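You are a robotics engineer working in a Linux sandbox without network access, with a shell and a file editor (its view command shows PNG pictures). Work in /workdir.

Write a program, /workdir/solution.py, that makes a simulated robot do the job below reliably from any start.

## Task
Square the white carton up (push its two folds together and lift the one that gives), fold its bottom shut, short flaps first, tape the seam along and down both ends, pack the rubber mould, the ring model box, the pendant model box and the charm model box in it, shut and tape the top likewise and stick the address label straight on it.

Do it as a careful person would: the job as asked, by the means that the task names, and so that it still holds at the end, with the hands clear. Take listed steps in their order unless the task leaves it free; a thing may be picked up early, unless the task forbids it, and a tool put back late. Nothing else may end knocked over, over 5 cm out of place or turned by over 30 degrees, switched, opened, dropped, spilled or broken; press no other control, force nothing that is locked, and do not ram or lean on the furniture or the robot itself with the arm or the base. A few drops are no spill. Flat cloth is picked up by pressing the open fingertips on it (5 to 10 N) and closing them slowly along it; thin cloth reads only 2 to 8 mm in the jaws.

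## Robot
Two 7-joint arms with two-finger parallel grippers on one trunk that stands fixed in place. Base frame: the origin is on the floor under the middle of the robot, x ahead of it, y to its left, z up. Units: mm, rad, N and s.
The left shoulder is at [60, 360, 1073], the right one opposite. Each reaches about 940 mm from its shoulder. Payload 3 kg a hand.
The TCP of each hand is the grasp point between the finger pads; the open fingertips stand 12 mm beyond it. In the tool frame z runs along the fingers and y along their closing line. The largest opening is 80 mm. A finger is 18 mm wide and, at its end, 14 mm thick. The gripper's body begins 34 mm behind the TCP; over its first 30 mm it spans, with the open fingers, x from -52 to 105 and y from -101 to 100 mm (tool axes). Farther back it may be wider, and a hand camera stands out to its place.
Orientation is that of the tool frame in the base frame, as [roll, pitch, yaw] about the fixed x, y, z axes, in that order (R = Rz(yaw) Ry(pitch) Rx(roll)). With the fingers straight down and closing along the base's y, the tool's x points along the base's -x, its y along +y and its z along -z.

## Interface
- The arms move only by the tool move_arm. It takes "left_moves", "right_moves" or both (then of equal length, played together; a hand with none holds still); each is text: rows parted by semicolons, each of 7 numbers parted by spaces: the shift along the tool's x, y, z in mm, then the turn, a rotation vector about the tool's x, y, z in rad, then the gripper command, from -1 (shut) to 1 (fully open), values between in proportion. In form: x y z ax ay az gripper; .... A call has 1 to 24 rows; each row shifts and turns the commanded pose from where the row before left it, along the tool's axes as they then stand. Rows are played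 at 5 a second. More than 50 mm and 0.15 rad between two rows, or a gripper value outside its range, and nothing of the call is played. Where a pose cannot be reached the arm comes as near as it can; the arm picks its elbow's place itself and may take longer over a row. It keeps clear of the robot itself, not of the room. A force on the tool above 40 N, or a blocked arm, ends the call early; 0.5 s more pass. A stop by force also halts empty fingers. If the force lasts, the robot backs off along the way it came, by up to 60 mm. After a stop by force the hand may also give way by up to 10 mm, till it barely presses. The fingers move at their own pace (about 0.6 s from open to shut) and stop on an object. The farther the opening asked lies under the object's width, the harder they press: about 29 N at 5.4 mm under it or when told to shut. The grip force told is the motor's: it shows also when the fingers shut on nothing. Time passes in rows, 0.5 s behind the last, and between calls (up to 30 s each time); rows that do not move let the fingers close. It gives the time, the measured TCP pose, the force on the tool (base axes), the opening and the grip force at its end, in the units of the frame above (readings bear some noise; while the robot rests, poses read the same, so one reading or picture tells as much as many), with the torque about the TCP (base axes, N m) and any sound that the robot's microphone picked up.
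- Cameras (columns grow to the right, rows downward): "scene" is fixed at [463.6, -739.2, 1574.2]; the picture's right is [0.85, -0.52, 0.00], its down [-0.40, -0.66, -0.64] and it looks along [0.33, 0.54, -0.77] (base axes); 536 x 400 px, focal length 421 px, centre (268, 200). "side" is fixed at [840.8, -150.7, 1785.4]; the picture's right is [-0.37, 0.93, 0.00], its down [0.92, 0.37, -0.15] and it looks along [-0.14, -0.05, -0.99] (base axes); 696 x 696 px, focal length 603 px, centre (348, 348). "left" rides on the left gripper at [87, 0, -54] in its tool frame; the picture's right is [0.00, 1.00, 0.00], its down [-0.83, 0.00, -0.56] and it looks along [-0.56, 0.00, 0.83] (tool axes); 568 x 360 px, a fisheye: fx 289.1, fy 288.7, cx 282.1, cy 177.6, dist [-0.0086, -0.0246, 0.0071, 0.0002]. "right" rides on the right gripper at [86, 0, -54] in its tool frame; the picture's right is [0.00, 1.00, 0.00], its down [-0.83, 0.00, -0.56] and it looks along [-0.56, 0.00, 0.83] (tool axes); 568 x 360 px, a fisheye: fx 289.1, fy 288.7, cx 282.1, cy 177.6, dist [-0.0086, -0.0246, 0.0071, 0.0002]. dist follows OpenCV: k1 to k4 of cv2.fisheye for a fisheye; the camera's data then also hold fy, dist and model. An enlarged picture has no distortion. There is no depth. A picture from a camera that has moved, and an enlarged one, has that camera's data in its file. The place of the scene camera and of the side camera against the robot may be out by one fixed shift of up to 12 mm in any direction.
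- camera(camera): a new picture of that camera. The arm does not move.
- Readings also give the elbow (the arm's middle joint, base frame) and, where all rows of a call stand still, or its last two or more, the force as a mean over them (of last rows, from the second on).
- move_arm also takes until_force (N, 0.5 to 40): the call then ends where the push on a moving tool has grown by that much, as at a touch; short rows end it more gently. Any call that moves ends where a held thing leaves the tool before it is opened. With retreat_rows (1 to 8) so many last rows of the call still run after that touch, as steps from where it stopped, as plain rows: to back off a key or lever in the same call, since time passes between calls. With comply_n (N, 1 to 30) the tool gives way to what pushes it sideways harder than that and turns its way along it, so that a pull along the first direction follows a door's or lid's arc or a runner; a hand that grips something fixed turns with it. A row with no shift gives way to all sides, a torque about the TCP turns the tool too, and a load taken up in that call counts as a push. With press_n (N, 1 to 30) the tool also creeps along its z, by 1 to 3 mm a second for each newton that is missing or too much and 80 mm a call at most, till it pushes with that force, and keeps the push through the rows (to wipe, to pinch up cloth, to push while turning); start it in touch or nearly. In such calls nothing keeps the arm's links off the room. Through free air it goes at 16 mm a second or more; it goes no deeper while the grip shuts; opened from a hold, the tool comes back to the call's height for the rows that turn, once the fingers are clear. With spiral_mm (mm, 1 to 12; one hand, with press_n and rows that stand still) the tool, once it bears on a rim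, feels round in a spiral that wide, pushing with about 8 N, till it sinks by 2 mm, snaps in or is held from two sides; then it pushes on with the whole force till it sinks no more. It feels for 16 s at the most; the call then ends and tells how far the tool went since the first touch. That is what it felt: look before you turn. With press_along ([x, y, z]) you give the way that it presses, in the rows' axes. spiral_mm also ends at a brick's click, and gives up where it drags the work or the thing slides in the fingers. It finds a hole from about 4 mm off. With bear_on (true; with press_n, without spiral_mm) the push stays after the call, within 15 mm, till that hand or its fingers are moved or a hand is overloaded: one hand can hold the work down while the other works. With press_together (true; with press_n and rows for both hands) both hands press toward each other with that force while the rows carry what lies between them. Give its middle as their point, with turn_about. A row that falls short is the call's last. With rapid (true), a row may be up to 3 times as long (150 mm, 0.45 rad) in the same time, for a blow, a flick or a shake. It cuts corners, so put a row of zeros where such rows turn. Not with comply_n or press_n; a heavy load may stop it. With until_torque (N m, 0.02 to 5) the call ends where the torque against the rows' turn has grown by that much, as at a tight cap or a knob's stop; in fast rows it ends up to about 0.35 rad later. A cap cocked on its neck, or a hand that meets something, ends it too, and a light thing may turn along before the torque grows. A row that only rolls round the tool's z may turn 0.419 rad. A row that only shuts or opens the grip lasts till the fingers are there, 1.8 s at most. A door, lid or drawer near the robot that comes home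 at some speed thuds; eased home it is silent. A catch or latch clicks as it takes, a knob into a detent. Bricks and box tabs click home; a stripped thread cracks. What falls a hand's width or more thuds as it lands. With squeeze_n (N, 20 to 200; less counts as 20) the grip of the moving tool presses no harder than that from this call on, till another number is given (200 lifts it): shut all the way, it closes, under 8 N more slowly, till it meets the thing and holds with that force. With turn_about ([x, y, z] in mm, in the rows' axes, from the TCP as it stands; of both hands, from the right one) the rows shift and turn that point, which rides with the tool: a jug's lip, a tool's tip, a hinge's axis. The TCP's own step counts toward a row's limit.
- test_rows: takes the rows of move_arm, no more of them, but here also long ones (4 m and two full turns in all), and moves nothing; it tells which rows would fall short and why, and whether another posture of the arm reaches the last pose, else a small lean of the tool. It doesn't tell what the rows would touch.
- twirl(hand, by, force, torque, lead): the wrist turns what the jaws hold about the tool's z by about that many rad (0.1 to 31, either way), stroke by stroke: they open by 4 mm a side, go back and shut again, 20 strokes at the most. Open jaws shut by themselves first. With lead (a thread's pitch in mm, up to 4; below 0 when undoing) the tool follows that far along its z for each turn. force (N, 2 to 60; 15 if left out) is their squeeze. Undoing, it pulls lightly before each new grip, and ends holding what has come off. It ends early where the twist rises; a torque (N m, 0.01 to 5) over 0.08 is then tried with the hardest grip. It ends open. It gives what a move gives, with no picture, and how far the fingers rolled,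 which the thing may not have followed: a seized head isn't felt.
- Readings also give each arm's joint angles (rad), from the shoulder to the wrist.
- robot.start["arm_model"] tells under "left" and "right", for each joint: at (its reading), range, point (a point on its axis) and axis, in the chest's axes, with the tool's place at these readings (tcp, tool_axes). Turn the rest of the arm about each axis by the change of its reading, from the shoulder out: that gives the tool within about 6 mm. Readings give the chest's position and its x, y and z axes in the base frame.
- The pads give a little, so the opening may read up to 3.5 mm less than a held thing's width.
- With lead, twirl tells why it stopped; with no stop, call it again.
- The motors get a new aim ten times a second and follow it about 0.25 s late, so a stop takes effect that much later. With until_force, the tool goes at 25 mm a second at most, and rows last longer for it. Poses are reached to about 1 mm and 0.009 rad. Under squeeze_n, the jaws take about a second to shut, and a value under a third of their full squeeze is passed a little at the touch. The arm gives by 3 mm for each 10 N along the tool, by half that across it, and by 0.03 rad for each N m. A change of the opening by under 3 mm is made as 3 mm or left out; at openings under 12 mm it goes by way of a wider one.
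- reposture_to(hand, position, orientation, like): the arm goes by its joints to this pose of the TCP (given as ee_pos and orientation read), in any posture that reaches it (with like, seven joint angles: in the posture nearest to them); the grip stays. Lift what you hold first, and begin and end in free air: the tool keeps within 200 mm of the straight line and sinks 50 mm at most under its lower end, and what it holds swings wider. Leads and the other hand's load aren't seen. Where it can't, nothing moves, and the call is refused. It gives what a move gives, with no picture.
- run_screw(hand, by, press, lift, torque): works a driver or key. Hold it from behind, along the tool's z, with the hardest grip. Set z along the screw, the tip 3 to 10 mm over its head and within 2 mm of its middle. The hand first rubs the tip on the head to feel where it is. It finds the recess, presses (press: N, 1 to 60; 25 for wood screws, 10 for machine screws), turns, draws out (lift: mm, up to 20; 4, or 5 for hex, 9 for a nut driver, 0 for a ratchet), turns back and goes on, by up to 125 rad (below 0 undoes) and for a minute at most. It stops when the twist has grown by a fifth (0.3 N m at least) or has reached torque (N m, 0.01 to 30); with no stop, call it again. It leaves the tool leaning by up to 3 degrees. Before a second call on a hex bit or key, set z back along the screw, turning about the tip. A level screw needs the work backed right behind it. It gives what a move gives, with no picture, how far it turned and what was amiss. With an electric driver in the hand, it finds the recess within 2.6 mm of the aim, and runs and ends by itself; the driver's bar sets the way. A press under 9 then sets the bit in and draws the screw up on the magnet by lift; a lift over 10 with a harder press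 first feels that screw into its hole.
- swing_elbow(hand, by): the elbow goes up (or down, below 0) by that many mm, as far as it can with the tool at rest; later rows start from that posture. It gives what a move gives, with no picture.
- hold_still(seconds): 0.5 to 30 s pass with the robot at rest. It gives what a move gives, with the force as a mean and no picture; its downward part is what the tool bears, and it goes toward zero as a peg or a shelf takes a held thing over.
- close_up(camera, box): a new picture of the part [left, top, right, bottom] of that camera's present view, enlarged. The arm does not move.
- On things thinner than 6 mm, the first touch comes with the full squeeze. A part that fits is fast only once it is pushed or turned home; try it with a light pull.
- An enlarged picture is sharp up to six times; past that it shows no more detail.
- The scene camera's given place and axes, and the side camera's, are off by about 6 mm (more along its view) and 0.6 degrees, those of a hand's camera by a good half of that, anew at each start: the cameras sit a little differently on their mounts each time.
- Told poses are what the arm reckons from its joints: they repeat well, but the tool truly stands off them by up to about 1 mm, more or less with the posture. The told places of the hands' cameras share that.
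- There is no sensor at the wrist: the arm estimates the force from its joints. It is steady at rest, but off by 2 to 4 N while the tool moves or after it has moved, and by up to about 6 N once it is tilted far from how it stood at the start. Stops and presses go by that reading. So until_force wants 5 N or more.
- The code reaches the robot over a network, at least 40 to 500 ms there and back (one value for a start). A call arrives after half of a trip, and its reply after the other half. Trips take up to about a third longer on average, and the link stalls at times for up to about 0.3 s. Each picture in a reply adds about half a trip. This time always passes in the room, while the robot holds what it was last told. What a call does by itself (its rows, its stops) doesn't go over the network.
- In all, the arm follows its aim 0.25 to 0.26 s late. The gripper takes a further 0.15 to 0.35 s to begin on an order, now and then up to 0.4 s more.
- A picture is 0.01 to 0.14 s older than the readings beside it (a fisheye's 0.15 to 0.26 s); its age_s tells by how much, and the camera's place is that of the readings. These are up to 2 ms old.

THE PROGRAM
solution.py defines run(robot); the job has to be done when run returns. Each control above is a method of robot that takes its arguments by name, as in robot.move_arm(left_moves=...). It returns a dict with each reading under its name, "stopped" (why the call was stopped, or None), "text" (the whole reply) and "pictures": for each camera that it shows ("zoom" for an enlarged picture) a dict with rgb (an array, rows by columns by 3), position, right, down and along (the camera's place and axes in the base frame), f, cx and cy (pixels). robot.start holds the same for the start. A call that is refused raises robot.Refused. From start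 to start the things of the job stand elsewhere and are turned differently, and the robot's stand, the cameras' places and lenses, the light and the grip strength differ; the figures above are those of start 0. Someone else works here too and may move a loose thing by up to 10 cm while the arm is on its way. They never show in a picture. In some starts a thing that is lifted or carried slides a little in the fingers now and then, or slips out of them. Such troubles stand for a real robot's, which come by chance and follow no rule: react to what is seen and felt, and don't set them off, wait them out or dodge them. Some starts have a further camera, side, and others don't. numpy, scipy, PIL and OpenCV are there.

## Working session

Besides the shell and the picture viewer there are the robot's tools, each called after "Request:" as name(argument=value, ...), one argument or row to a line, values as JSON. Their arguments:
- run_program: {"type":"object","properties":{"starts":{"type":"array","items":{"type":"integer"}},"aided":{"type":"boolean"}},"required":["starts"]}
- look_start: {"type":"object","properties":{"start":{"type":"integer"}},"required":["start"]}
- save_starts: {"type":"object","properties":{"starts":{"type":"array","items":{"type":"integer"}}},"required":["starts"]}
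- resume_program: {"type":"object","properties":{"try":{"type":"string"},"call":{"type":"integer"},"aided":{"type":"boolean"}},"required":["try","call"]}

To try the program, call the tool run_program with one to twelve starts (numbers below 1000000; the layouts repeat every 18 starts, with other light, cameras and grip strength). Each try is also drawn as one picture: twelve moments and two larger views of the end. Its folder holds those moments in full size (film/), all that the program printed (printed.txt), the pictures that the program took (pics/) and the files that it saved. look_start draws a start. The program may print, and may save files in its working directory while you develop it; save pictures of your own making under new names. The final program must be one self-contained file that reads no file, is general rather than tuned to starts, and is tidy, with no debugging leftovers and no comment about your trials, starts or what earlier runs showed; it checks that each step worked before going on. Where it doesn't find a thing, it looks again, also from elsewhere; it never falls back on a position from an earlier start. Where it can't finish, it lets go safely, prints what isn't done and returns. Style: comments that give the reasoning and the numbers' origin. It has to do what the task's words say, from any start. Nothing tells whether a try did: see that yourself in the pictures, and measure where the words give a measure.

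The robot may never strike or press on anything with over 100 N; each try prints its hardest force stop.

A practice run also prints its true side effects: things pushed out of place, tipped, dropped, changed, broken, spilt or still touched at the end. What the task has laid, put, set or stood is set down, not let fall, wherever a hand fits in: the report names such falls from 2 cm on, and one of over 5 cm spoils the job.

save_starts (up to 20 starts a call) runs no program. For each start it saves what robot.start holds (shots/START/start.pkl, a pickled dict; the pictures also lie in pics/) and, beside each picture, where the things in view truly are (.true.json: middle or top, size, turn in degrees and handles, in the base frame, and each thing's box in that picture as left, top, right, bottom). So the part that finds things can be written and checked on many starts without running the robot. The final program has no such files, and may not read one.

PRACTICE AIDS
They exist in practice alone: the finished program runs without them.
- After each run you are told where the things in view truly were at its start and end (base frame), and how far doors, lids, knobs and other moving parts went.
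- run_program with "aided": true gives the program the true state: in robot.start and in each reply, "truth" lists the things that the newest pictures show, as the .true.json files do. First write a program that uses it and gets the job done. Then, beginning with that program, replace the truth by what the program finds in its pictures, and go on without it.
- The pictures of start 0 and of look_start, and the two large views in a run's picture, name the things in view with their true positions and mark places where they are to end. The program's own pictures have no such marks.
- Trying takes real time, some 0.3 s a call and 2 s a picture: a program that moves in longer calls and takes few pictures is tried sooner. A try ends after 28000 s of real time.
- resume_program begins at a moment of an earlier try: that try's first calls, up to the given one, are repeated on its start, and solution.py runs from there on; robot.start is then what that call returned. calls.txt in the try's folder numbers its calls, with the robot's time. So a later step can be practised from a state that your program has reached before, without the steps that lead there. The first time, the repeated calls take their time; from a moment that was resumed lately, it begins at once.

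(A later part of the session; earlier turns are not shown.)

```bash
cd /workdir && cat src/a_geom.py src/b_arm.py
```

```text
"""Sets up a flat carton, packs four things in it, tapes it shut and labels it.

Only the hand cameras are used. They are calibrated against each other and a touch on the
bench, and things are found by fitting their edges. Every hand path is given in the frame of
the thing worked on. As the bench is small and the paths are long, a model of the arms chooses
a place for the carton before each piece of work, and goods that lie there are set aside.
Each step checks its result, and is tried again from what is seen if it failed.

The sizes, colours and stiffnesses below are those of the things themselves; those of the
hands, cameras and arms are from the robot's description.
"""

from contextlib import suppress
from copy import copy

import cv2
import numpy as np
from scipy.ndimage import gaussian_filter1d
from scipy.optimize import least_squares
from scipy.spatial.transform import Rotation
from scipy.special import expit, softmax

X, Y, Z = np.eye(3)
HANDS = ("left", "right")
OTHER = {"left": "right", "right": "left"}


class Trouble(Exception):
    """A step did not do what it should."""


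# ---------------------------------------------------------------- geometry
# Lengths are in mm and angles in degrees; only joint angles are in rad.

def vec(*values):
    return np.array(values, float)


def sin(angle):
    return np.sin(np.radians(angle))


def cos(angle):
    return np.cos(np.radians(angle))


def norm(v):
    return np.linalg.norm(v, axis=-1)


def unit(v):
    return v / (norm(v)[..., None] + 1e-12)


def heading(v):
    return np.degrees(np.arctan2(v[1], v[0]))


def wrap(angle, period=360):
    return (angle + period / 2) % period - period / 2


def turn(axis, angle):
    return Rotation.from_rotvec(unit(axis) * np.radians(angle)).as_matrix()


def rotvec(R):
    return Rotation.from_matrix(R).as_rotvec()


def axes(z, y):
    """Tool axes with the fingers along z and their closing line along y."""
    return np.column_stack([np.cross(y, z), y, z])


def lean(toward, tilt):
    """Fingers down, then tilted toward a level direction, closing across it.

    The hand camera trails; a negative tilt with the opposite direction puts it ahead.
    """
    return axes(toward * sin(tilt) - Z * cos(tilt), np.cross(Z, toward))


class Pose:
    """A frame. pose @ other composes it with a frame, or maps points out of it."""

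    def __init__(self, p, R=np.eye(3)):
        self.p, self.R = np.asarray(p, float), R

    def __matmul__(self, other):
        if isinstance(other, Pose):
            return Pose(self @ other.p, self.R @ other.R)
        if isinstance(other, list):
            return [self @ each for each in other]
        return other @ self.R.T + self.p

    def __add__(self, shift):
        return Pose(self.p + shift, self.R)

    def back(self, distance):
        """The same pose drawn back along its own z."""
        return self + -distance * self.R[:, 2]

    def inverse(self):
        return Pose(-self.p @ self.R, self.R.T)

    def gap(self, other):
        """Distance (mm) and turn (rad) to another pose."""
        return vec(norm(other.p - self.p), norm(rotvec(self.R.T @ other.R)))

    def toward(self, other, share):
        part = Rotation.from_rotvec(share * rotvec(self.R.T @ other.R)).as_matrix()
        return Pose(self.p + share * (other.p - self.p), self.R @ part)

    @property
    def yaw(self):
        return heading(self.R[:, 0])


def spot(x, y, z, yaw=0.0):
    """The frame of a thing that stands upright."""
    return Pose(vec(x, y, z), turn(Z, yaw))


def stacked(poses):
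    return np.array([pose.p for pose in poses]), np.array([pose.R for pose in poses])


def subdivide(paths, step, angle):
    """Cuts paths of equal length into equally many steps of at most so many mm and rad."""
    fine = [path[:1] for path in paths]
    for i in range(1, len(paths[0])):
        count = int(max(max(path[i - 1].gap(path[i]) / (step, angle)) for path in paths)) + 1
        for path, out in zip(paths, fine):
            out += [path[i - 1].toward(path[i], (k + 1) / count) for k in range(count)]
    return fine


CORNERS = np.array([(x, y, z) for x in (0, 1) for y in (0, 1) for z in (0, 1)])
EDGES = np.array([(a, a | bit) for a in range(8) for bit in (1, 2, 4) if not a & bit])


def boxes(*spans):
    """A shape: the eight corners each of boxes given as x from, to, y from, to, z from, to."""
    return np.array([np.where(CORNERS, span[1::2], span[::2]) for span in spans], float)


def brick(length, width, height):
    return boxes((-length / 2, length / 2, -width / 2, width / 2, 0, height))


def disc(radius):
    """A twelve-sided plate, as six strips across it."""
    return np.vstack([spot(0, 0, -1, yaw) @ brick(2 * radius, 0.536 * radius, 1) for yaw in range(0, 180, 30)])


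def filled(shape):
    """A shape as balls (centre and radius) of no size, at most 35 mm apart."""
    points = []
    for corners in shape:
        sides = corners[[4, 2, 1]] - corners[0]
        shares = np.meshgrid(*[np.linspace(0, 1, int(side / 35) + 2) for side in norm(sides)])
        points.append(corners[0] + np.reshape(shares, (3, -1)).T @ sides)
    return np.insert(np.vstack(points), 3, 0, axis=1)


def clearance(balls, shape):
    """Least gap between balls (..., n, 4) and the boxes of a shape."""
    least = np.full(balls.shape[:-2], 1e3)
    for corners in shape:
        sides = corners[[4, 2, 1]] - corners[0]
        beyond = np.abs((balls[..., :3] - corners.mean(0)) @ unit(sides).T) - norm(sides) / 2
        away = norm(np.maximum(beyond, 0)) + np.minimum(beyond.max(-1), 0)
        least = np.minimum(least, (away - balls[..., 3]).min(-1, initial=1e3))
    return least


def distances(points, shape):
    return clearance(np.insert(points, 3, 0, axis=-1)[..., None, :], shape)


def carried(p, R, balls):
    """Balls given in a frame, for each of several places (p, R) of that frame."""
    centres = balls[:, :3] @ np.swapaxes(R, -1, -2) + p[..., None, :]
    return np.concatenate([centres, np.broadcast_to(balls[:, 3:], centres.shape[:-1] + (1,))], -1)


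# ---------------------------------------------------------------- the arms

# The gripper as balls in its tool frame, from its stated outline: palm, the palm's corners,
# the block on its back, camera, guiding grip, wrist, and the fingers half open.
HAND_BALLS = np.array(
    [(0, y, -68, 32) for y in (-70, -35, 0, 35, 70)]
    + [(0, y, z, 19) for y in (-86, 86) for z in (-51, -88)]
    + [(-36, 0, -58, 24), (92, 0, -63, 21), (-42, 42, -135, 25)]
    + [(0, 0, z, 48) for z in (-125, -165, -205, -250)]
    + [(0, y, z, 10) for y in (-35, 35) for z in (2, -20)], float)
OPEN_HAND = np.vstack([HAND_BALLS[:-4], [(0, y * k, z, 10) for y, z in ((46, 4), (54, -20)) for k in (-1, 1)]])


def room_for(poses):
    """What a hand and its wrist take up at some poses, with a margin, as boxes."""
    return [pose @ boxes((-85, 85, -85, 85, -340, -40))[0] for pose in poses]


class Arm:
    """Kinematics of one arm, for many postures at once.

    The robot follows rows with the least joint motion, so a path is only as good as the
    posture it starts in. This model plays paths through in advance to choose that posture.
    """

    def __init__(self, start, hand):
        model = start["arm_model"][hand]
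        chest = Pose(start["chest position"], np.array(start["chest axes"]).T)
        self.zero = np.array(model["at"])
        self.low, self.high = np.array(model["range"]).T
        self.points = chest @ np.array(model["point"])
        self.axes = unit(np.array(model["axis"]) @ chest.R.T)
        self.cross = np.array([np.cross(np.eye(3), axis) for axis in self.axes])
        tool_axes = Rotation.from_matrix(np.array(model["tool_axes"]).T).as_matrix()
        self.tool = chest @ Pose(model["tcp"], tool_axes)
        self.shoulder = self.points[1]
        self.side = np.sign(self.shoulder[1])

    def forward(self, q):
        """Tool place and axes, joint points and joint axes for postures q (n, 7)."""
        R, shift = np.tile(np.eye(3), (len(q), 1, 1)), np.zeros((len(q), 3))
        points, joint_axes = np.empty((2, len(q), 7, 3))
        for i, cross in enumerate(self.cross):
            points[:, i], joint_axes[:, i] = R @ self.points[i] + shift, R @ self.axes[i]
            a = (q[:, i] - self.zero[i])[:, None, None]
            R = R @ (np.eye(3) + np.sin(a) * cross + (1 - np.cos(a)) * (cross @ cross))
            shift = points[:, i] - R @ self.points[i]
        return R @ self.tool.p + shift, R @ self.tool.R, points, joint_axes

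    def follow(self, q, p, R, steps, stops=True):
        """Moves postures to tool poses by damped least squares; gives them with their ease.

        Ease is the least room, in rad or the like, before anything limits the arm.
        With stops, a joint halts 0.1 rad short of its end and the others take over.
        """
        free = np.ones(q.shape, bool)
        for _ in range(steps):
            at, turned, points, joint_axes = self.forward(q)
            # Metres and rad, with a rad of the tool counted as 0.3 m.
            error = np.hstack([(p - at) / 1000, 0.3 * rotvec(R @ turned.transpose(0, 2, 1))])
            J = np.dstack([np.cross(joint_axes, at[:, None] - points) / 1000, 0.3 * joint_axes])
            J *= free[:, :, None]
            square = J.transpose(0, 2, 1) @ J + 1e-5 * np.eye(6)
            change = (J @ np.linalg.solve(square, error[:, :, None]))[:, :, 0]
            q = q + change * 0.4 / np.maximum(np.abs(change).max(1, keepdims=True), 0.4)
            if stops:
                free &= (q > self.low + 0.1) & (q < self.high - 0.1)
                q = np.clip(q, self.low + 0.1, self.high - 0.1)
        elbow = points[:, 3] - self.shoulder
        room = np.column_stack([
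            np.minimum(q - self.low, self.high - q),
            np.maximum(q[:, 3] - 0.47, 0) ** 2 - 0.01,            # reach to spare, in 100 mm
            8 * np.sqrt(np.linalg.eigvalsh(square)[:, 0]) - 0.1,  # singular postures
            (elbow[:, 2] + 170) / 300,                            # elbow near the table
            (elbow[:, 1] * self.side + 240) / 300,                # elbow near the other arm
            np.where(norm(error) > 0.003, -1, 1)])
        return q, room.min(1)

    def balls(self, q, load=None):
        """Hand, load, wrist housing, forearm and upper arm as balls, for postures q.

        The housing reaches 125 mm along the sixth joint's axis, toward the other arm.
        """
        p, R, points, joint_axes = self.forward(q)
        held = HAND_BALLS if load is None else np.vstack([HAND_BALLS, load])
        housing = points[:, 5:6] - self.side * joint_axes[:, 5:6] * vec(-20, 30, 80)[:, None]
        links = np.hstack([np.linspace(points[:, 5], points[:, 3], 6, axis=1)[:, 1:],
                           np.linspace(points[:, 2], points[:, 1], 4, axis=1)])
        return np.hstack([carried(p, R, held), np.insert(housing, 3, 49, axis=2), np.insert(links, 3, 60, axis=2)])

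    def play(self, q, p, R, blocks, work):
        """Plays paths (one for each posture) through; gives the least ease along each.

        A gap of 50 mm between forearm and room counts as much as a rad at a joint.
        work is a further obstacle, given in the frame of each path's start.
        """
        ease = np.full(len(q), 1.0)
        for i in range(p.shape[1]):
            q, now = self.follow(q, p[:, i], R[:, i], 4)
            forearm = self.balls(q)[:, -12:-4]
            gap = clearance(forearm, blocks)
            forearm[..., :3] = (forearm[..., :3] - p[:, :1]) @ R[:, 0]
            gap = np.minimum(gap, clearance(forearm, work))
            ease = np.minimum(ease, np.minimum(now, gap / 50))
        return ease

    def postures(self, paths, blocks, tries, like=None, work=()):
        """For each of several equally long paths, the best starting posture and its ease."""
        seeds = np.random.default_rng(0).uniform(
            [-1.5, -0.8, -1.5, 1, -2.5, 0, -3.4], [1.5, 1.4, 1.5, 2.8, 2.5, 3, 1.9], (tries, 7))
        if like is not None:
            seeds[0] = like
        p = np.repeat([[pose.p for pose in path] for path in paths], tries, axis=0)
        R = np.repeat([[pose.R for pose in path] for path in paths], tries, axis=0)
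        q = self.follow(np.tile(seeds, (len(paths), 1)), p[:, 0], R[:, 0], 18, False)[0]
        middle = (self.low + self.high) / 2
        q, ease = self.follow(middle + wrap(q - middle, 2 * np.pi), p[:, 0], R[:, 0], 4)
        fit = ease > 0
        if fit.any():
            ease[fit] = self.play(q[fit], p[fit], R[fit], blocks, work)
        # Past 0.45 more ease buys nothing, so the shorter way there decides.
        score = ease if like is None else np.minimum(ease, 0.45) - 0.02 * norm(q - like)
        best = score.reshape(-1, tries).argmax(1) + tries * np.arange(len(paths))
        return q[best], ease[best]


class Rig:
    """The two arms, commanded by poses in the base frame."""

    def __init__(self, robot):
        self.robot = robot
        self.arms = {hand: Arm(robot.start, hand) for hand in HANDS}
        self.reading = robot.start
        # Rows count from the commanded pose, which under load is not the measured one.
        self.aim = {hand: self.pose(hand) for hand in HANDS}
        self.jaws = {hand: self.opening(hand) for hand in HANDS}
        self.load = {hand: None for hand in HANDS}
        self.room = {}
        self.sounds = []

    def pose(self, hand):
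        R = Rotation.from_euler("xyz", self.reading[hand + "_orientation"]).as_matrix()
        return Pose(self.reading[hand + "_ee_pos"], R)

    def force(self, hand):
        return vec(*self.reading[hand + "_force"])

    def opening(self, hand):
        return self.reading[hand + "_opening"]

    def joints(self, hand):
        return vec(*self.reading[hand + "_joint angles"])

    def obstacles(self, *ignored):
        return [box for name, shape in self.room.items() if name not in ignored for box in shape]

    def note(self, reading):
        self.reading = reading
        if reading.get("heard"):
            self.sounds.append(str(reading["heard"]))

    def heard(self, sound):
        return any(sound in each for each in self.sounds)

    def row(self, hand, pose):
        change = self.aim[hand].inverse() @ pose
        self.aim[hand] = pose
        numbers = [*change.p, *rotvec(change.R), np.clip(self.jaws[hand] / 40 - 1, -1, 1)]
        return " ".join("%.4f" % number for number in numbers)

    def move(self, paths, step=40, angle=0.14, rest=0, **options):
        """Plays each hand's list of poses, together, at so many mm and rad a row.

        Tells whether a touch that was asked for (until_force) ended it.
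        """
        fine = subdivide([[self.aim[hand]] + path for hand, path in paths.items()], step, angle)
        fine = [path[1:] + path[-1:] * rest for path in fine]
        for first in range(0, len(fine[0]), 24):
            rows = {hand + "_moves": ";".join(self.row(hand, pose) for pose in path[first:first + 24])
                    for hand, path in zip(paths, fine)}
            self.note(self.robot.move_arm(**rows, **options))
            stop = self.reading["stopped"]
            short = [hand for hand in paths if hand + " hand out of" in self.reading["text"]]
            # A stop leaves both hands at their measured poses.
            for hand in (HANDS if stop else short):
                self.aim[hand] = self.pose(hand)
            if stop and "until_force" in options:
                return True
            if stop or short:
                raise Trouble(stop or "the %s arm did not reach its pose" % short[0])
        return False

    def go(self, hand, path, **options):
        return self.move({hand: path if isinstance(path, list) else [path]}, **options)

    def shift(self, hand, by, **options):
        return self.go(hand, self.aim[hand] + by, **options)

    def touch(self, hand, by, force=6):
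        """Moves by at most so much, until the hand meets something; gives where it did."""
        if not self.shift(hand, by, step=2, until_force=force):
            raise Trouble("the %s hand did not feel what it went for" % hand)
        return self.pose(hand)

    def bear(self, hand, force, along=-Z, most=20):
        """Presses on, by so many mm at most, till the push has grown by about that force; gives the shift.

        The arm gives 0.35 mm or more for each newton, so these steps don't overshoot.
        """
        start, idle = self.aim[hand].p, self.force(hand)
        while norm(self.aim[hand].p - start) < most:
            missing = force + (self.force(hand) - idle) @ along
            if missing < 0.2 * force:
                return self.aim[hand].p - start
            self.shift(hand, 0.35 * missing * along, step=2.5)
        raise Trouble("the %s hand found nothing to bear on" % hand)

    def grip(self, hand, opening, **options):
        """Jaws that snap onto a hard thing may jolt the arm into a stop, so they get a second go."""
        if opening != self.jaws[hand]:
            self.jaws[hand], pose = opening, self.aim[hand]
            try:
                self.go(hand, pose, **options)
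            except Trouble:
                self.go(hand, pose, **options)

    def other_arm(self, hand):
        other = OTHER[hand]
        return self.arms[other].balls(self.joints(other)[None], self.load[other])

    def gaps(self, hand, q):
        """For postures q, the least room to spare; the robot wants 50 mm between its arms."""
        mine, theirs = self.arms[hand].balls(q, self.load[hand]), self.other_arm(hand)

        def between(a, b):
            a, b = a[:, :, None], b[:, None]
            return (norm(a[..., :3] - b[..., :3]) - a[..., 3] - b[..., 3]).min((1, 2))

        return np.min([clearance(mine, self.obstacles()), between(mine, theirs) - 50,
                       between(mine[:, :-12], mine[:, -4:]) - 20], axis=0)

    def routes(self, hand, goal):
        """Joint paths to a posture, straight or by way of one other, best first."""
        arm, here = self.arms[hand], self.joints(hand)
        wanted = min(50, self.gaps(hand, np.array([here, goal])).min() - 5)
        spread = np.linspace(0, 0.9, 120)[:, None] * np.random.default_rng(0).normal(size=(120, 7))
        found = []
        for via in np.clip((here + goal) / 2 + spread, arm.low + 0.1, arm.high - 0.1):
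            q = np.vstack([np.linspace(here, via, 16), np.linspace(via, goal, 16)])
            gap = self.gaps(hand, q).min()
            if gap >= wanted and via[3] > 0.7:
                yield [here, via, goal] if found else [here, goal]
            found.append((gap, via))
        gap, via = max(found, key=lambda each: each[0])
        if gap > min(15, wanted):
            yield [here, via, goal]

    def travel(self, hand, *paths, beside=()):
        """Goes through free air to the start of a path, in the posture that suits the path.

        Of several paths, the earlier the better, it takes one that comes easy; gives that path.
        The posture leaves room for the other hand at the poses beside.
        """
        here = self.joints(hand)
        q, ease = self.arms[hand].postures(subdivide(paths, 25, 0.08), self.obstacles() + room_for(beside),
                                           max(24, 96 // len(paths)), here)
        ease = np.minimum(ease, self.gaps(hand, q) / 100)
        if ease.max() <= 0:
            raise Trouble("the %s arm cannot reach its work" % hand)
        score = np.minimum(ease, 0.3) - 0.02 * norm(q - here) - np.linspace(0, 0.2, len(paths))
        best = np.where(ease > 0, score, -np.inf).argmax()
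        self.assume(hand, q[best])
        self.go(hand, paths[best][0])
        return paths[best]

    def assume(self, hand, goal):
        for _ in range(4):
            for route in self.routes(hand, goal):
                # The robot plans long joint moves by itself, in wide swings; hops of at most
                # 0.8 rad go straight, so they stay on the route that was checked.
                hops = [q for a, b in zip(route, route[1:])
                        for q in np.linspace(a, b, int(np.abs(b - a).max() / 0.8) + 2)[1:]]
                done = 0
                while done < len(hops) and self.hop(hand, hops[done]):
                    done += 1
                if done == len(hops):
                    return
                if done:
                    break
        raise Trouble("the %s arm found no free way" % hand)

    def hop(self, hand, q):
        p, R = self.arms[hand].forward(q[None])[:2]
        try:
            self.note(self.robot.reposture_to(
                hand=hand, position=p[0].tolist(), like=q.tolist(),
                orientation=Rotation.from_matrix(R[0]).as_euler("xyz").tolist()))
        except self.robot.Refused:
            return False
        self.aim[hand] = self.pose(hand)
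        if self.reading["stopped"]:
            raise Trouble(self.reading["stopped"])
        return True

    def park(self, hand):
        """Takes a hand up and aside, out of the other's way and view."""
        aside = Pose(vec(420, self.arms[hand].side * 500 - 120, 1180), lean(X, 0))
        if norm(self.aim[hand].p - aside.p) > 10:
            self.travel(hand, [aside])
```

```bash
cd /workdir && cat src/d_paths.py src/f_sites.py
```

```text
# ---------------------------------------------------------------- hand paths
# Each is given in the frame of the thing worked on, so that the same path serves to choose
# a place for the work and to do it. The squared carton's frame lies amid its walls, x along
# its length (away from the robot), y to the left, z up.

LENGTH, WIDTH, BOARD, FLAP = 210, 150, 3.5, 76      # inside; the wall creases are inside, too
LONG_CREASE, SHORT_CREASE = 48, 44.5                # the flaps' creases, from the walls' middle
RIM = LONG_CREASE + FLAP                            # the edge of an upright long flap
LID = LONG_CREASE + BOARD / 2                       # the outside of a shut end
OUTER = vec(LENGTH / 2 + BOARD, WIDTH / 2 + BOARD)  # the outside of the walls
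FLAT = LENGTH + WIDTH + 1                           # fold to fold, as delivered
FOLDED = 30                                         # a flap that rests farther in has been folded
TIP = 12                                            # fingertips beyond the TCP
SIDE = {"left": 1, "right": -1}


def fingertips(point, toward, tilt):
    """A leaning hand whose lowest fingertip edge (the tips are 18 wide) is at a height."""
    return Pose(point + 9 * abs(sin(tilt)) * Z, lean(toward, tilt)).back(TIP)


def before(grasp):
    """Short of a grasp, where the hand's camera sees the whole thing; a raised camera needs less distance."""
    return grasp + (45 - 95 * max(grasp.R[2, 0], 0)) * grasp.R[:, 0] * (1, 1, 0) + 100 * Z


def dragging(height):
    """Ways to bear on the middle of the flat or shut carton. Only upright pads grip card."""
    return [fingertips(height * Z, toward, 0) for toward in (Y, X, -Y, -X)]


def pinching(upper):
    """Ways to take the open carton by a long flap that is still upright, 15 mm below its edge."""
    return [Pose(vec(0, (2 - k) * (OUTER[1] - BOARD / 2), LONG_CREASE)
                 + (FLAP - 15) * vec(0, (k - 2) * sin(upper[k]), cos(upper[k])), lean(toward, 0))
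            for toward in (X, -X) for k in (3, 1) if upper[k] < FOLDED]


SLIDE = 80      # the carton slides along as it opens, which leaves both hands room at its ends
OPENING = (0, 2, 8, 8.3, 8.6, 9, 10, 12, 14, 16, 20, *range(24, 91, 6))


def squaring(hand, angle):
    """A hand on its fold of the carton opened by an angle (frame: under the flat carton's middle).

    The right fingers lean, so that the fold rides on them and can turn. The squeeze of
    10 mm (20 N) makes the carton open rather than lift, and is eased once it has. From
    54 degrees on the wall bears on the block on the left hand's back instead; that hand
    rises a little faster than the wall, which would else wedge under it.
    """
    squeeze = np.interp(angle, [0, 2, 8, 9, 16, 40, 66, 90], [0, 3, 3, 10, 10, 3, 5, 3]) * X
    fold = (np.interp(angle, [20, 72], [0, SLIDE]) - FLAT / 2) * X
    wall = X * cos(angle) + Z * sin(angle)
    proud = BOARD * sin(angle) * X
    if hand == "right":
        foot = vec(LENGTH + 7, 0, np.interp(angle, [0, 2, 20, 60], [15, 10, 10, 13]))
        return Pose(fold + foot + WIDTH * wall + proud - squeeze, lean(-X, -15))
    R = lean(X, np.clip((angle - 50) / 4, 0, 10))
    if angle < 54:
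        return Pose(fold + vec(-9, 0, np.interp(angle, [36, 42, 48], [15, 16, 20])) + squeeze, R)
    return Pose(fold + 8 * Z + 66 * wall - proud + squeeze - R @ vec(-46, 0, -38), R)


def beside_fold(hand, height):
    return squaring(hand, 0) + vec(-12 * SIDE[hand], 0, height)


LYING = Pose(vec(SLIDE + (LENGTH - FLAT) / 2, 0, OUTER[1]), turn(X, 90))    # where squaring leaves it


def locking():
    """The left hand folds in the near short flap of the lying carton.

    The hand is nearly level, with the upper long flap between palm and camera, and turns
    toward the opening so that the palm stays off the wall's edge. The push of 4 N could swing
    the light carton round, so the fingertip also drags it down onto the bench.
    """
    path = []
    for angle in range(-20, 111, 10):
        R = turn(X, -90) @ lean(-turn(Z, np.clip(angle / 2, 15, 47)) @ X, -82)
        corner = vec(-OUTER[0], 25 - angle / 10, SHORT_CREASE) + 48 * vec(sin(angle), 0, cos(angle))
        path.append(Pose(corner - R @ vec(0, -14, TIP), R))
    return [path[0].back(15) + 170 * Y, path[0].back(15)] + path


def rolled(carton, axis, angle, shape):
    """A carton's pose turned about a level axis through it, and resting on the bench again."""
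    turned = Pose(carton.p, turn(axis, angle) @ carton.R)
    return turned + ((carton @ shape)[..., 2].min() - (turned @ shape)[..., 2].min()) * Z


def rolling(hand, carton, axis, angle, shape, grasp):
    """One of two level hands that take the carton between them and roll its top away.

    axis points to the left hand, grasp is that hand's point on the carton. The cameras start
    underneath, as only then the wrists have half a turn to go. The hands rock on their
    fingertips by 6 degrees to keep camera and wrist off the bench. 4.5 mm of squeeze a
    side make 9 N. Gives approach, carry and retreat.
    """
    inward, point = -SIDE[hand] * axis, carton.R @ grasp
    point = point - (point @ axis) * (axis + inward)
    grip = carton.inverse() @ Pose(carton.p + point, axes(inward, np.cross(Z, inward)))

    def hold(roll, lift, gap):
        rocked = grip @ Pose(0 * Z, turn(Y, 6 * cos(roll)))
        return (rolled(carton, axis, roll, shape) @ rocked).back(TIP) + (lift * Z - gap * inward)

    return ([hold(0, 130, 45), hold(0, 0, 25), hold(0, 0, -4.5)],
            [hold(roll, 14, -4.5) for roll in range(0, angle + 1, 10)] + [hold(angle, 1, -4.5)],
            [hold(angle, 1, 25), hold(angle, 130, 45)])


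def creasing(end, start=0):
    """The right hand folds a short flap (end: 1 far, -1 near) in from some angle to past level.

    Pushed on its face, a flap would slide the light carton away; so the pads bear on its
    edge and drag that round. The right long flap stands between palm and camera, and the
    camera's stalk over it limits the depth.
    """
    def at(angle, above):
        crease = vec(end * (OUTER[0] - BOARD / 2), -32, SHORT_CREASE)
        return fingertips(crease + FLAP * vec(-end * sin(angle), 0, cos(angle)) + above * Z, Y, -8)

    arc = [at(a, np.interp(a, [0, 50], [-6, -2])) for a in np.linspace(start, 103, 24)]
    return [at(start, 125 - FLAP * cos(start)), at(start, 8)] + arc + [at(90, 125)]


def spreading(hand):
    """A hand hooks its fingers over the long flap on its side and bends it out; it stays at about 6 degrees."""
    inward = -SIDE[hand] * Y
    R = lean(inward, 45)
    return [Pose((FLAP * sin(angle) - WIDTH / 2) * inward + (LONG_CREASE + FLAP * cos(angle) + above) * Z
                 - R @ vec(9, 0, -2), R)
            for angle, above in ((-30, 100), (11, 30), (11, 0), (0, 0), (-11, 0), (-22, 0))]


def holding_short_flaps(gap=0):
    """The open right hand keeps both short flaps down, leaving the left long flap room.

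    It comes down astride the gap between their edges, and follows the higher edge inward.
    """
    return [fingertips(vec(x * gap, y, SHORT_CREASE + z), Y, -8)
            for x, y, z in ((0, -32, 190), (1, -32, 95), (1, -34, 48), (-1.5, -38, 20), (-2, -42, -14))]


def folding(hand, start=0):
    """A hand drags the edge of the long flap on its side round by the ends of its pads.

    It presses by 7 mm, which makes 12 N. The left hand leans far, to leave the right one room;
    it nudges the carton by 5 mm, so that the edge is sure to lie amid its pads. Once the flap
    lies flat against the fingertips, their lower rim takes over. Gives approach, both halves
    of the fold, and the way back as the flap springs up.
    """
    inward, (tilt, nudge) = -SIDE[hand] * Y, (45, 5) if hand == "left" else (20, 1)

    def flap(angle):
        return Z * cos(angle) + inward * sin(angle)

    def at(angle, beyond, short=0):
        crease = LONG_CREASE * Z + (nudge - short - OUTER[1] + BOARD / 2) * inward
        rolled_on = np.interp(angle, [45, 90], [0, 1]) * Z - 9 * (flap(max(angle, 90 - tilt)) - flap(90 - tilt))
        return Pose(crease + (FLAP + 1 + beyond) * flap(angle) + rolled_on, lean(inward, tilt)).back(TIP + 1)

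    return ([at(-30, 125), at(start, 40, 20), at(start, 0, 4 * nudge), at(start, 0)],
            [at(a, -7) for a in np.linspace(start, 40, 10)], [at(a, -7) for a in range(45, 96, 5)],
            [at(a, -7) for a in range(90, 39, -10)] + [at(30, 45), at(-30, 125)])


def holding_long_flaps():
    """The left hand keeps both long flaps down at the near end, a pad on each."""
    return [fingertips(vec(-60, 0, LID + z), X, 12) for z in (115, 70, -6)]


def steadying():
    """The left hand gives way to the tape gun, then bears on the lid beside the seam."""
    return [fingertips(vec(-70, 0, LID + 70), X, 18), fingertips(vec(-60, 170, LID + 80), turn(Z, -40) @ X, 30)] + [
        fingertips(vec(-20, y, LID + z), -Y, 30) for y, z in ((130, 70), (55, 30), (55, 3))]


# The tape gun's frame lies at its roller, x from handle to nose, y toward the blade.
# The hand takes the handle as near the roller as it goes. A weak grip would let the nose sink,
# so the hand leans till its camera lies over the handle's end and stops that.
GUN_GRIP = Pose(vec(-184, 33, -3), lean(X, 14))
ROLLER = 12


def gun_at(x, z, swing, twist=0):
    """The hand with the roller over the seam, the nose down, then swung toward the near end.

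    A twist turns the hand on by itself, which presses the roller that way as a spring would.
    """
    nose = -Z * cos(swing) - X * sin(swing)
    hand = Pose(vec(x, 0, LID + z), np.column_stack([nose, np.cross(-Y, nose), -Y])) @ GUN_GRIP
    return Pose(hand.p, turn(Y, twist) @ hand.R)


def taping(onward):
    """The gun's way in parts: to the far wall, up it, onto the lid, along the seam in two
    stretches, round the near corner, down the near wall, the cut, and away.

    On the far wall the gun pries weak jaws apart, and only a growing twist keeps up the 4 N
    that the tape needs. At the corners the roller eases off, lest it catch on the edges. For
    the cut the gun swings back till its blade meets the wall. The hand comes back by 540 mm
    in all, nearly its whole reach, so between the stretches the carton may slide onward.
    """
    wall = OUTER[0] + ROLLER
    return [[gun_at(*k) + (i > 3) * onward * X for k in part] for i, part in enumerate((
        ((wall + 20, 105, 10), (wall + 20, 30, 10), (wall + 12, -60, 10)),
        ((wall, -60, 10, 4), (wall, -6, 10, 13)),
        ((wall, -5, 10), (wall - 2, 12, 16), (105, 20, 24), (100, 10, 24), (88, 9, 20)),
        ((40, 9, 15),),
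        ((40, 9, 15), (-20, 9, 0), (-100, 9, -15)),
        ((-108, 10, -18), (-117, 8, -42), (-wall, 0, -62), (-wall - 1, -10, -70)),
        ((5 - wall, -58, -70),),
        [(-wall - out, -58, swing) for out, swing in ((1, -45), (1, -41), (1, -38), (2, -35), (5, -34), (8, -34))],
        ((-wall - 25, -58, -35), (-wall - 25, 70, -20))))]


# The hand fits into the carton only at its middle, palm along it, and leaning so far that the
# camera tucks in under the wrist. Then it is 146 mm wide, with the TCP 21 mm from a long wall.
# Any deeper than DEEPEST the wrist would wedge against the other long flap.
STOOP, INSET, DEEPEST = 32, 21, -4
FLOOR = BOARD / 2 - LONG_CREASE


def holds(size, to_pack):
    """The ways to take one of the goods, the roomiest for the jaws first.

    To pack it, the leaning hand takes it by its very top, so that it will clear the wall by
    5 mm. The flat mould is held so that it dips, as it would else not reach the floor.
    Just to move it, the hand may turn a little from what is near, and lean till camera or block
    nears the bench. A thing on edge is best taken leaning so far that the hand can lay it flat.
    """
    ways = [(toward, abs(size @ toward) / 2) for toward in (X, -X, Y, -Y)]
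    if to_pack:
        dip = 16 if size[2] < 25 else 2
        inset = INSET - 5 - size[2] * sin(dip)
        return [Pose((half - inset) * toward + (size + 3) * Z, lean(toward, STOOP - dip)) for toward, half in ways]
    righting = [Pose((4 - half) * toward + (size - 12) * Z, lean(toward, 35)) for toward, half in ways[2:]]
    return (righting if on_edge(size) else []) + [
        Pose(k * (half - 12) * toward + (size - 5 + abs(tilt) / 10) * Z, lean(turn(Z, askew) @ toward, tilt))
        for pair, askew in ((ways[:2], 0), (ways[2:], 0), (ways[:2], 15), (ways[:2], -15))
        for tilt in (0, -15, 15, -30, 25, -42) for k in (0, -1, 1) for toward, half in pair]


def on_edge(size):
    return size[2] > size[1]


def laid_flat(size, grasp):
    """A grasp on a thing on edge, in the frame of that thing as it will lie with the hand's side up."""
    up = -np.sign(grasp.R[1, 2]) * Y
    return Pose((size[2] * Z - size[1] * up) / 2, axes(up, X if size[2] > size[0] else Z)).inverse() @ grasp


def packing(side, height, aside=0):
    """The hand goes down along a long wall (1: left, -1: right) to a height over the floor.

    It sidesteps, so that load, camera and block each pass the flaps' edges with room to spare.
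    For the block it also stoops 6 degrees more, which makes it 7 mm narrower.
    """
    way = ((-7, 90, 0), (-7, 45, 0), (-7, 17, 0), (5, 11, 0), (5, -2, 0), (-4, -45, 6), (-4, -71, 6),
           (-3, -85, 0), (-3, max(FLOOR + height, DEEPEST) - RIM, 0))
    return [Pose(vec(0, side * (WIDTH / 2 - INSET + y + aside), RIM + z), lean(side * Y, STOOP + more))
            for y, z, more in way]


def holding_label(slope, above, ahead=0):
    """The left hand with the label's free end (label's frame; x away from that end).

    The first 38 mm stay straight in the jaws, sloping down to where the label bends.
    """
    R = axes(X * cos(slope) - Z * sin(slope), X * sin(slope) + Z * cos(slope))
    return Pose(vec(ahead - 19, 0, above), R).back(31)


def peeling():
    """The left hand goes round the label's free end and lifts it off; any flatter, its wrist might not reach."""
    return [holding_label(42, *k) for k in ((0, -25), (0, 0), (40, 0), (150, -30))]


def labelling():
    """The label's drooping end lands first and stays put while the rest comes down on the lid.
    Gives that way, and the way on which the jaws then slip off the glue."""
    return [[holding_label(*k) for k in part] for part in (
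        ((30, 140, 15), (30, 70, 15), (30, 50, 15), (33, 35, 6), (38, 20, 0), (45, 4, -3)),
        ((45, 9, -18), (45, 11, -40)))]


def dabbing(x, tilt=0):
    """The right hand comes down onto the label; leaning, it leaves the left one room."""
    return [fingertips(vec(x + (z - 4) * sin(tilt), 0, z), -X, tilt) for z in (90, 4)]


# ---------------------------------------------------------------- choosing where to work

OPEN, SHUT = np.zeros(4), np.full(4, 90.0)
# The two rolls. Their grasps are high enough for the cameras, which reach down by 100 mm.
STANDING_UP = (-X, 90, carton_shape(OPEN, OPEN), vec(-OUTER[0], 52, 10))
TURNING_OVER = (Y, 180, carton_shape(OPEN, SHUT), vec(0, OUTER[1], -10))
HANDLE = GUN_GRIP + vec(228.5, -33, 29)         # the hand on the lying gun
GUN_LOAD = filled(HANDLE.inverse() @ THINGS["gun"].bulk)
LABEL = spot(4, 34, LID)        # beside the seam, as the leaflet shows; laying it draws it back by 4 mm
OFFERED = spot(0, 0, 75)        # the label on its feeder
PEELING_ROOM = boxes((-235, -30, -50, 50, 30, 110))     # before the feeder, where the palm comes low
PEERING = viewpoint(vec(OUTER[0] + 95, -35, LID + 215), 160, 25)    # the right hand looks at the far wall
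FIXED = ["leaflet", "feeder", "gun"]


def sparse(path):
    """A path without the poses that lie close behind another."""
    kept = path[:1]
    for pose in path[1:]:
        if max(pose.gap(kept[-1]) / (30, 0.15)) > 1 or pose is path[-1]:
            kept.append(pose)
    return subdivide([kept], 60, 0.25)[0]


class Work:
    """What the hands do with the carton in one place: paths in its frame, the hardest first.

    yaws and depths are the headings and the span of x worth trying. During the first path
    the other hand is at the poses beside. swept are balls for what moves besides the hands.
    berth is the room that the goods have to leave round it all.
    """

    def __init__(self, yaws, paths, depths=(0, 800), beside=(), swept=(), berth=4, onward=0):
        self.yaws, self.depths, self.beside, self.berth, self.onward = yaws, depths, room_for(beside), berth, onward
        self.paths = [(hand, sparse(path)) for hand, path in paths]
        swept = [carried(*stacked(path), HAND_BALLS) for _, path in self.paths] + list(swept)
        balls = np.vstack([each.reshape(-1, 4) for each in swept])
        self.balls = balls[np.unique(np.round(balls / 20), axis=0, return_index=True)[1]]


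def helping_to_tape(onward):
    hold = holding_long_flaps()
    return hold + [pose + onward * X for pose in hold[-1:] + steadying()]


def sealing(onward):
    gun = sum(taping(onward), [])
    return Work(range(-32, 17, 4),
                [("right", gun), ("left", helping_to_tape(onward)),
                 ("right", creasing(1) + creasing(-1) + holding_short_flaps())]
                + [(hand, sum(folding(hand)[:3], [])) for hand in HANDS],
                (580 - onward, 740 - onward), holding_long_flaps(),
                [carried(*stacked(sparse(gun)), GUN_LOAD)]
                + [filled(carton_shape(OPEN, SHUT) + x * X) for x in range(0, onward + 1, 20)], onward=onward)


def tumbling(carton, axis, angle, shape, _):
    """What a carton sweeps as it is rolled."""
    return [filled(rolled(carton, axis, roll, shape) @ shape) for roll in range(0, angle + 1, 15)]


ERECTING = Work(
    range(-120, -69, 6),
    [(hand, sum(rolling(hand, LYING, *STANDING_UP), [])) for hand in HANDS] + [("left", LYING @ locking())]
    + [(hand, [beside_fold(hand, 0)] + [squaring(hand, a) for a in OPENING]) for hand in HANDS],
    swept=tumbling(LYING, *STANDING_UP))
SEALING = [sealing(onward) for onward in (0, 40, 80, 140, 200)]
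FLIPPING = Work(
    range(-36, 25, 6),
    [(hand, sum(rolling(hand, spot(0, 0, 0), *TURNING_OVER), [])) for hand in HANDS] + [("right", [PEERING])],
    swept=tumbling(spot(0, 0, 0), *TURNING_OVER))
FILLING = Work(range(-48, -11, 6), [("right", packing(side, 0)) for side in (-1, 1)], berth=70)
ADDRESSING = Work(
    range(-96, 1, 12),
    [("right", LABEL @ dabbing(40, 30)), ("left", LABEL @ sum(labelling(), [])),
     ("right", LABEL @ (dabbing(48) + dabbing(-48))), ("right", [PEERING])], beside=LABEL @ labelling()[1])


class Planner:
    """Chooses places for the carton that leave the arms ease and the other things alone."""

    def __init__(self, rig, eyes):
        self.rig, self.eyes = rig, eyes

    def gaps(self, poses, balls, names):
        """For balls carried to each of several upright poses, the gap to each of some things."""
        gaps, (p, R) = [np.full(len(poses), 1e3)], stacked(poses)
        room = dict(self.rig.room, peeling=self.eyes.places["feeder"] @ PEELING_ROOM)
        for shape in [room[name] for name in names if name in room]:
            low = (poses[0] @ balls[:, :3])[:, 2] - balls[:, 3] < shape[..., 2].max() + 25
            gaps.append(np.concatenate([clearance(carried(p[i:i + 50], R[i:i + 50], balls[low]), shape)
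                                        for i in range(0, len(p), 50)]))
        return np.array(gaps)

    def footing(self, poses):
        """How far the middle two thirds of the carton's outline keep from the bench's edge."""
        return carried(*stacked(poses), filled(brick(170, 100, 1)))[..., 0].min(1) - self.eyes.front

    def ease(self, sites, shape, work, ease, least):
        """Cuts a guess of the ease at some sites down to that of the arms; 0 where it is under least."""
        for k, (hand, path) in enumerate(work.paths):
            hopeful = np.flatnonzero(ease > least)
            if len(hopeful):
                ease[hopeful] = np.minimum(ease[hopeful], self.rig.arms[hand].postures(
                    [sites[i] @ path for i in hopeful], self.rig.obstacles("carton", *GOODS), 24,
                    work=path[0].inverse() @ [*shape, *(() if k else work.beside)])[1])
        return np.where(ease > least, ease, 0)

    def site(self, start, shape, works, stuck):
        """The best of some ways to do a piece of work, and the best pose for it.

        25 mm of room count as much as 0.25 of ease; more is no use. Each of the goods in the
        way would have to be moved first, and so would the carton; that counts against a site.
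        """
        best, score = None, -np.inf
        for work in works:
            sites = [start] + [spot(x, y, start.p[2], yaw) for y in range(-460, 41, 20) for yaw in work.yaws
                               for x in np.arange(max(self.eyes.front + 70, work.depths[0]), work.depths[1], 15)]
            balls = np.vstack([filled(shape), work.balls])
            room = np.vstack([self.gaps(sites, balls, FIXED), self.gaps(sites, balls, stuck) - work.berth,
                              self.gaps(sites, filled(shape), ["peeling"] if work is ADDRESSING else []),
                              self.footing(sites) - 10]).min(0).clip(None, 25) / 100
            cost = 0.04 * (self.gaps(sites, balls, GOODS) < work.berth).sum(0) + np.array(
                [0.04 * (site is not start) + start.gap(site) @ (1e-4, 1e-2) for site in sites])
            order = np.argsort(cost - room)
            for batch in np.array_split(order, len(order) // 100 + 1):
                least = np.maximum(score + 0.01 + cost[batch], 0)
                ease = self.ease([sites[i] for i in batch], shape, work, room[batch], least)
                if ease.any():
                    i = np.where(ease > 0, ease - cost[batch], -np.inf).argmax()
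                    best, score = (work, sites[batch[i]]), ease[i] - cost[batch[i]]
        if not best:
            raise Trouble("the bench has no place with room and reach for the next step")
        return best

    def slide(self, start, goal, shape, stuck):
        """A way for the carton over the bench, straight or by way of one other pose."""
        balls, ways = filled(shape), []
        spread = np.linspace(0, 1, 80)[:, None] * np.random.default_rng(0).normal(size=(80, 3))
        for x, y, yaw in spread * (80, 80, 30):
            way = subdivide([[start, start.toward(goal, 0.5) @ spot(x, y, 0, yaw), goal]], 25, 0.14)[0]
            room = self.gaps(way[1:], balls, FIXED + stuck).min()
            hit = (self.gaps(way[1:], balls, GOODS).min(1) < 4).sum()
            ways.append((min(room, self.footing(way).min(), 15) - 8 * hit - 0.2 * len(way), way))
        return max(ways, key=lambda each: each[0])[1]
```

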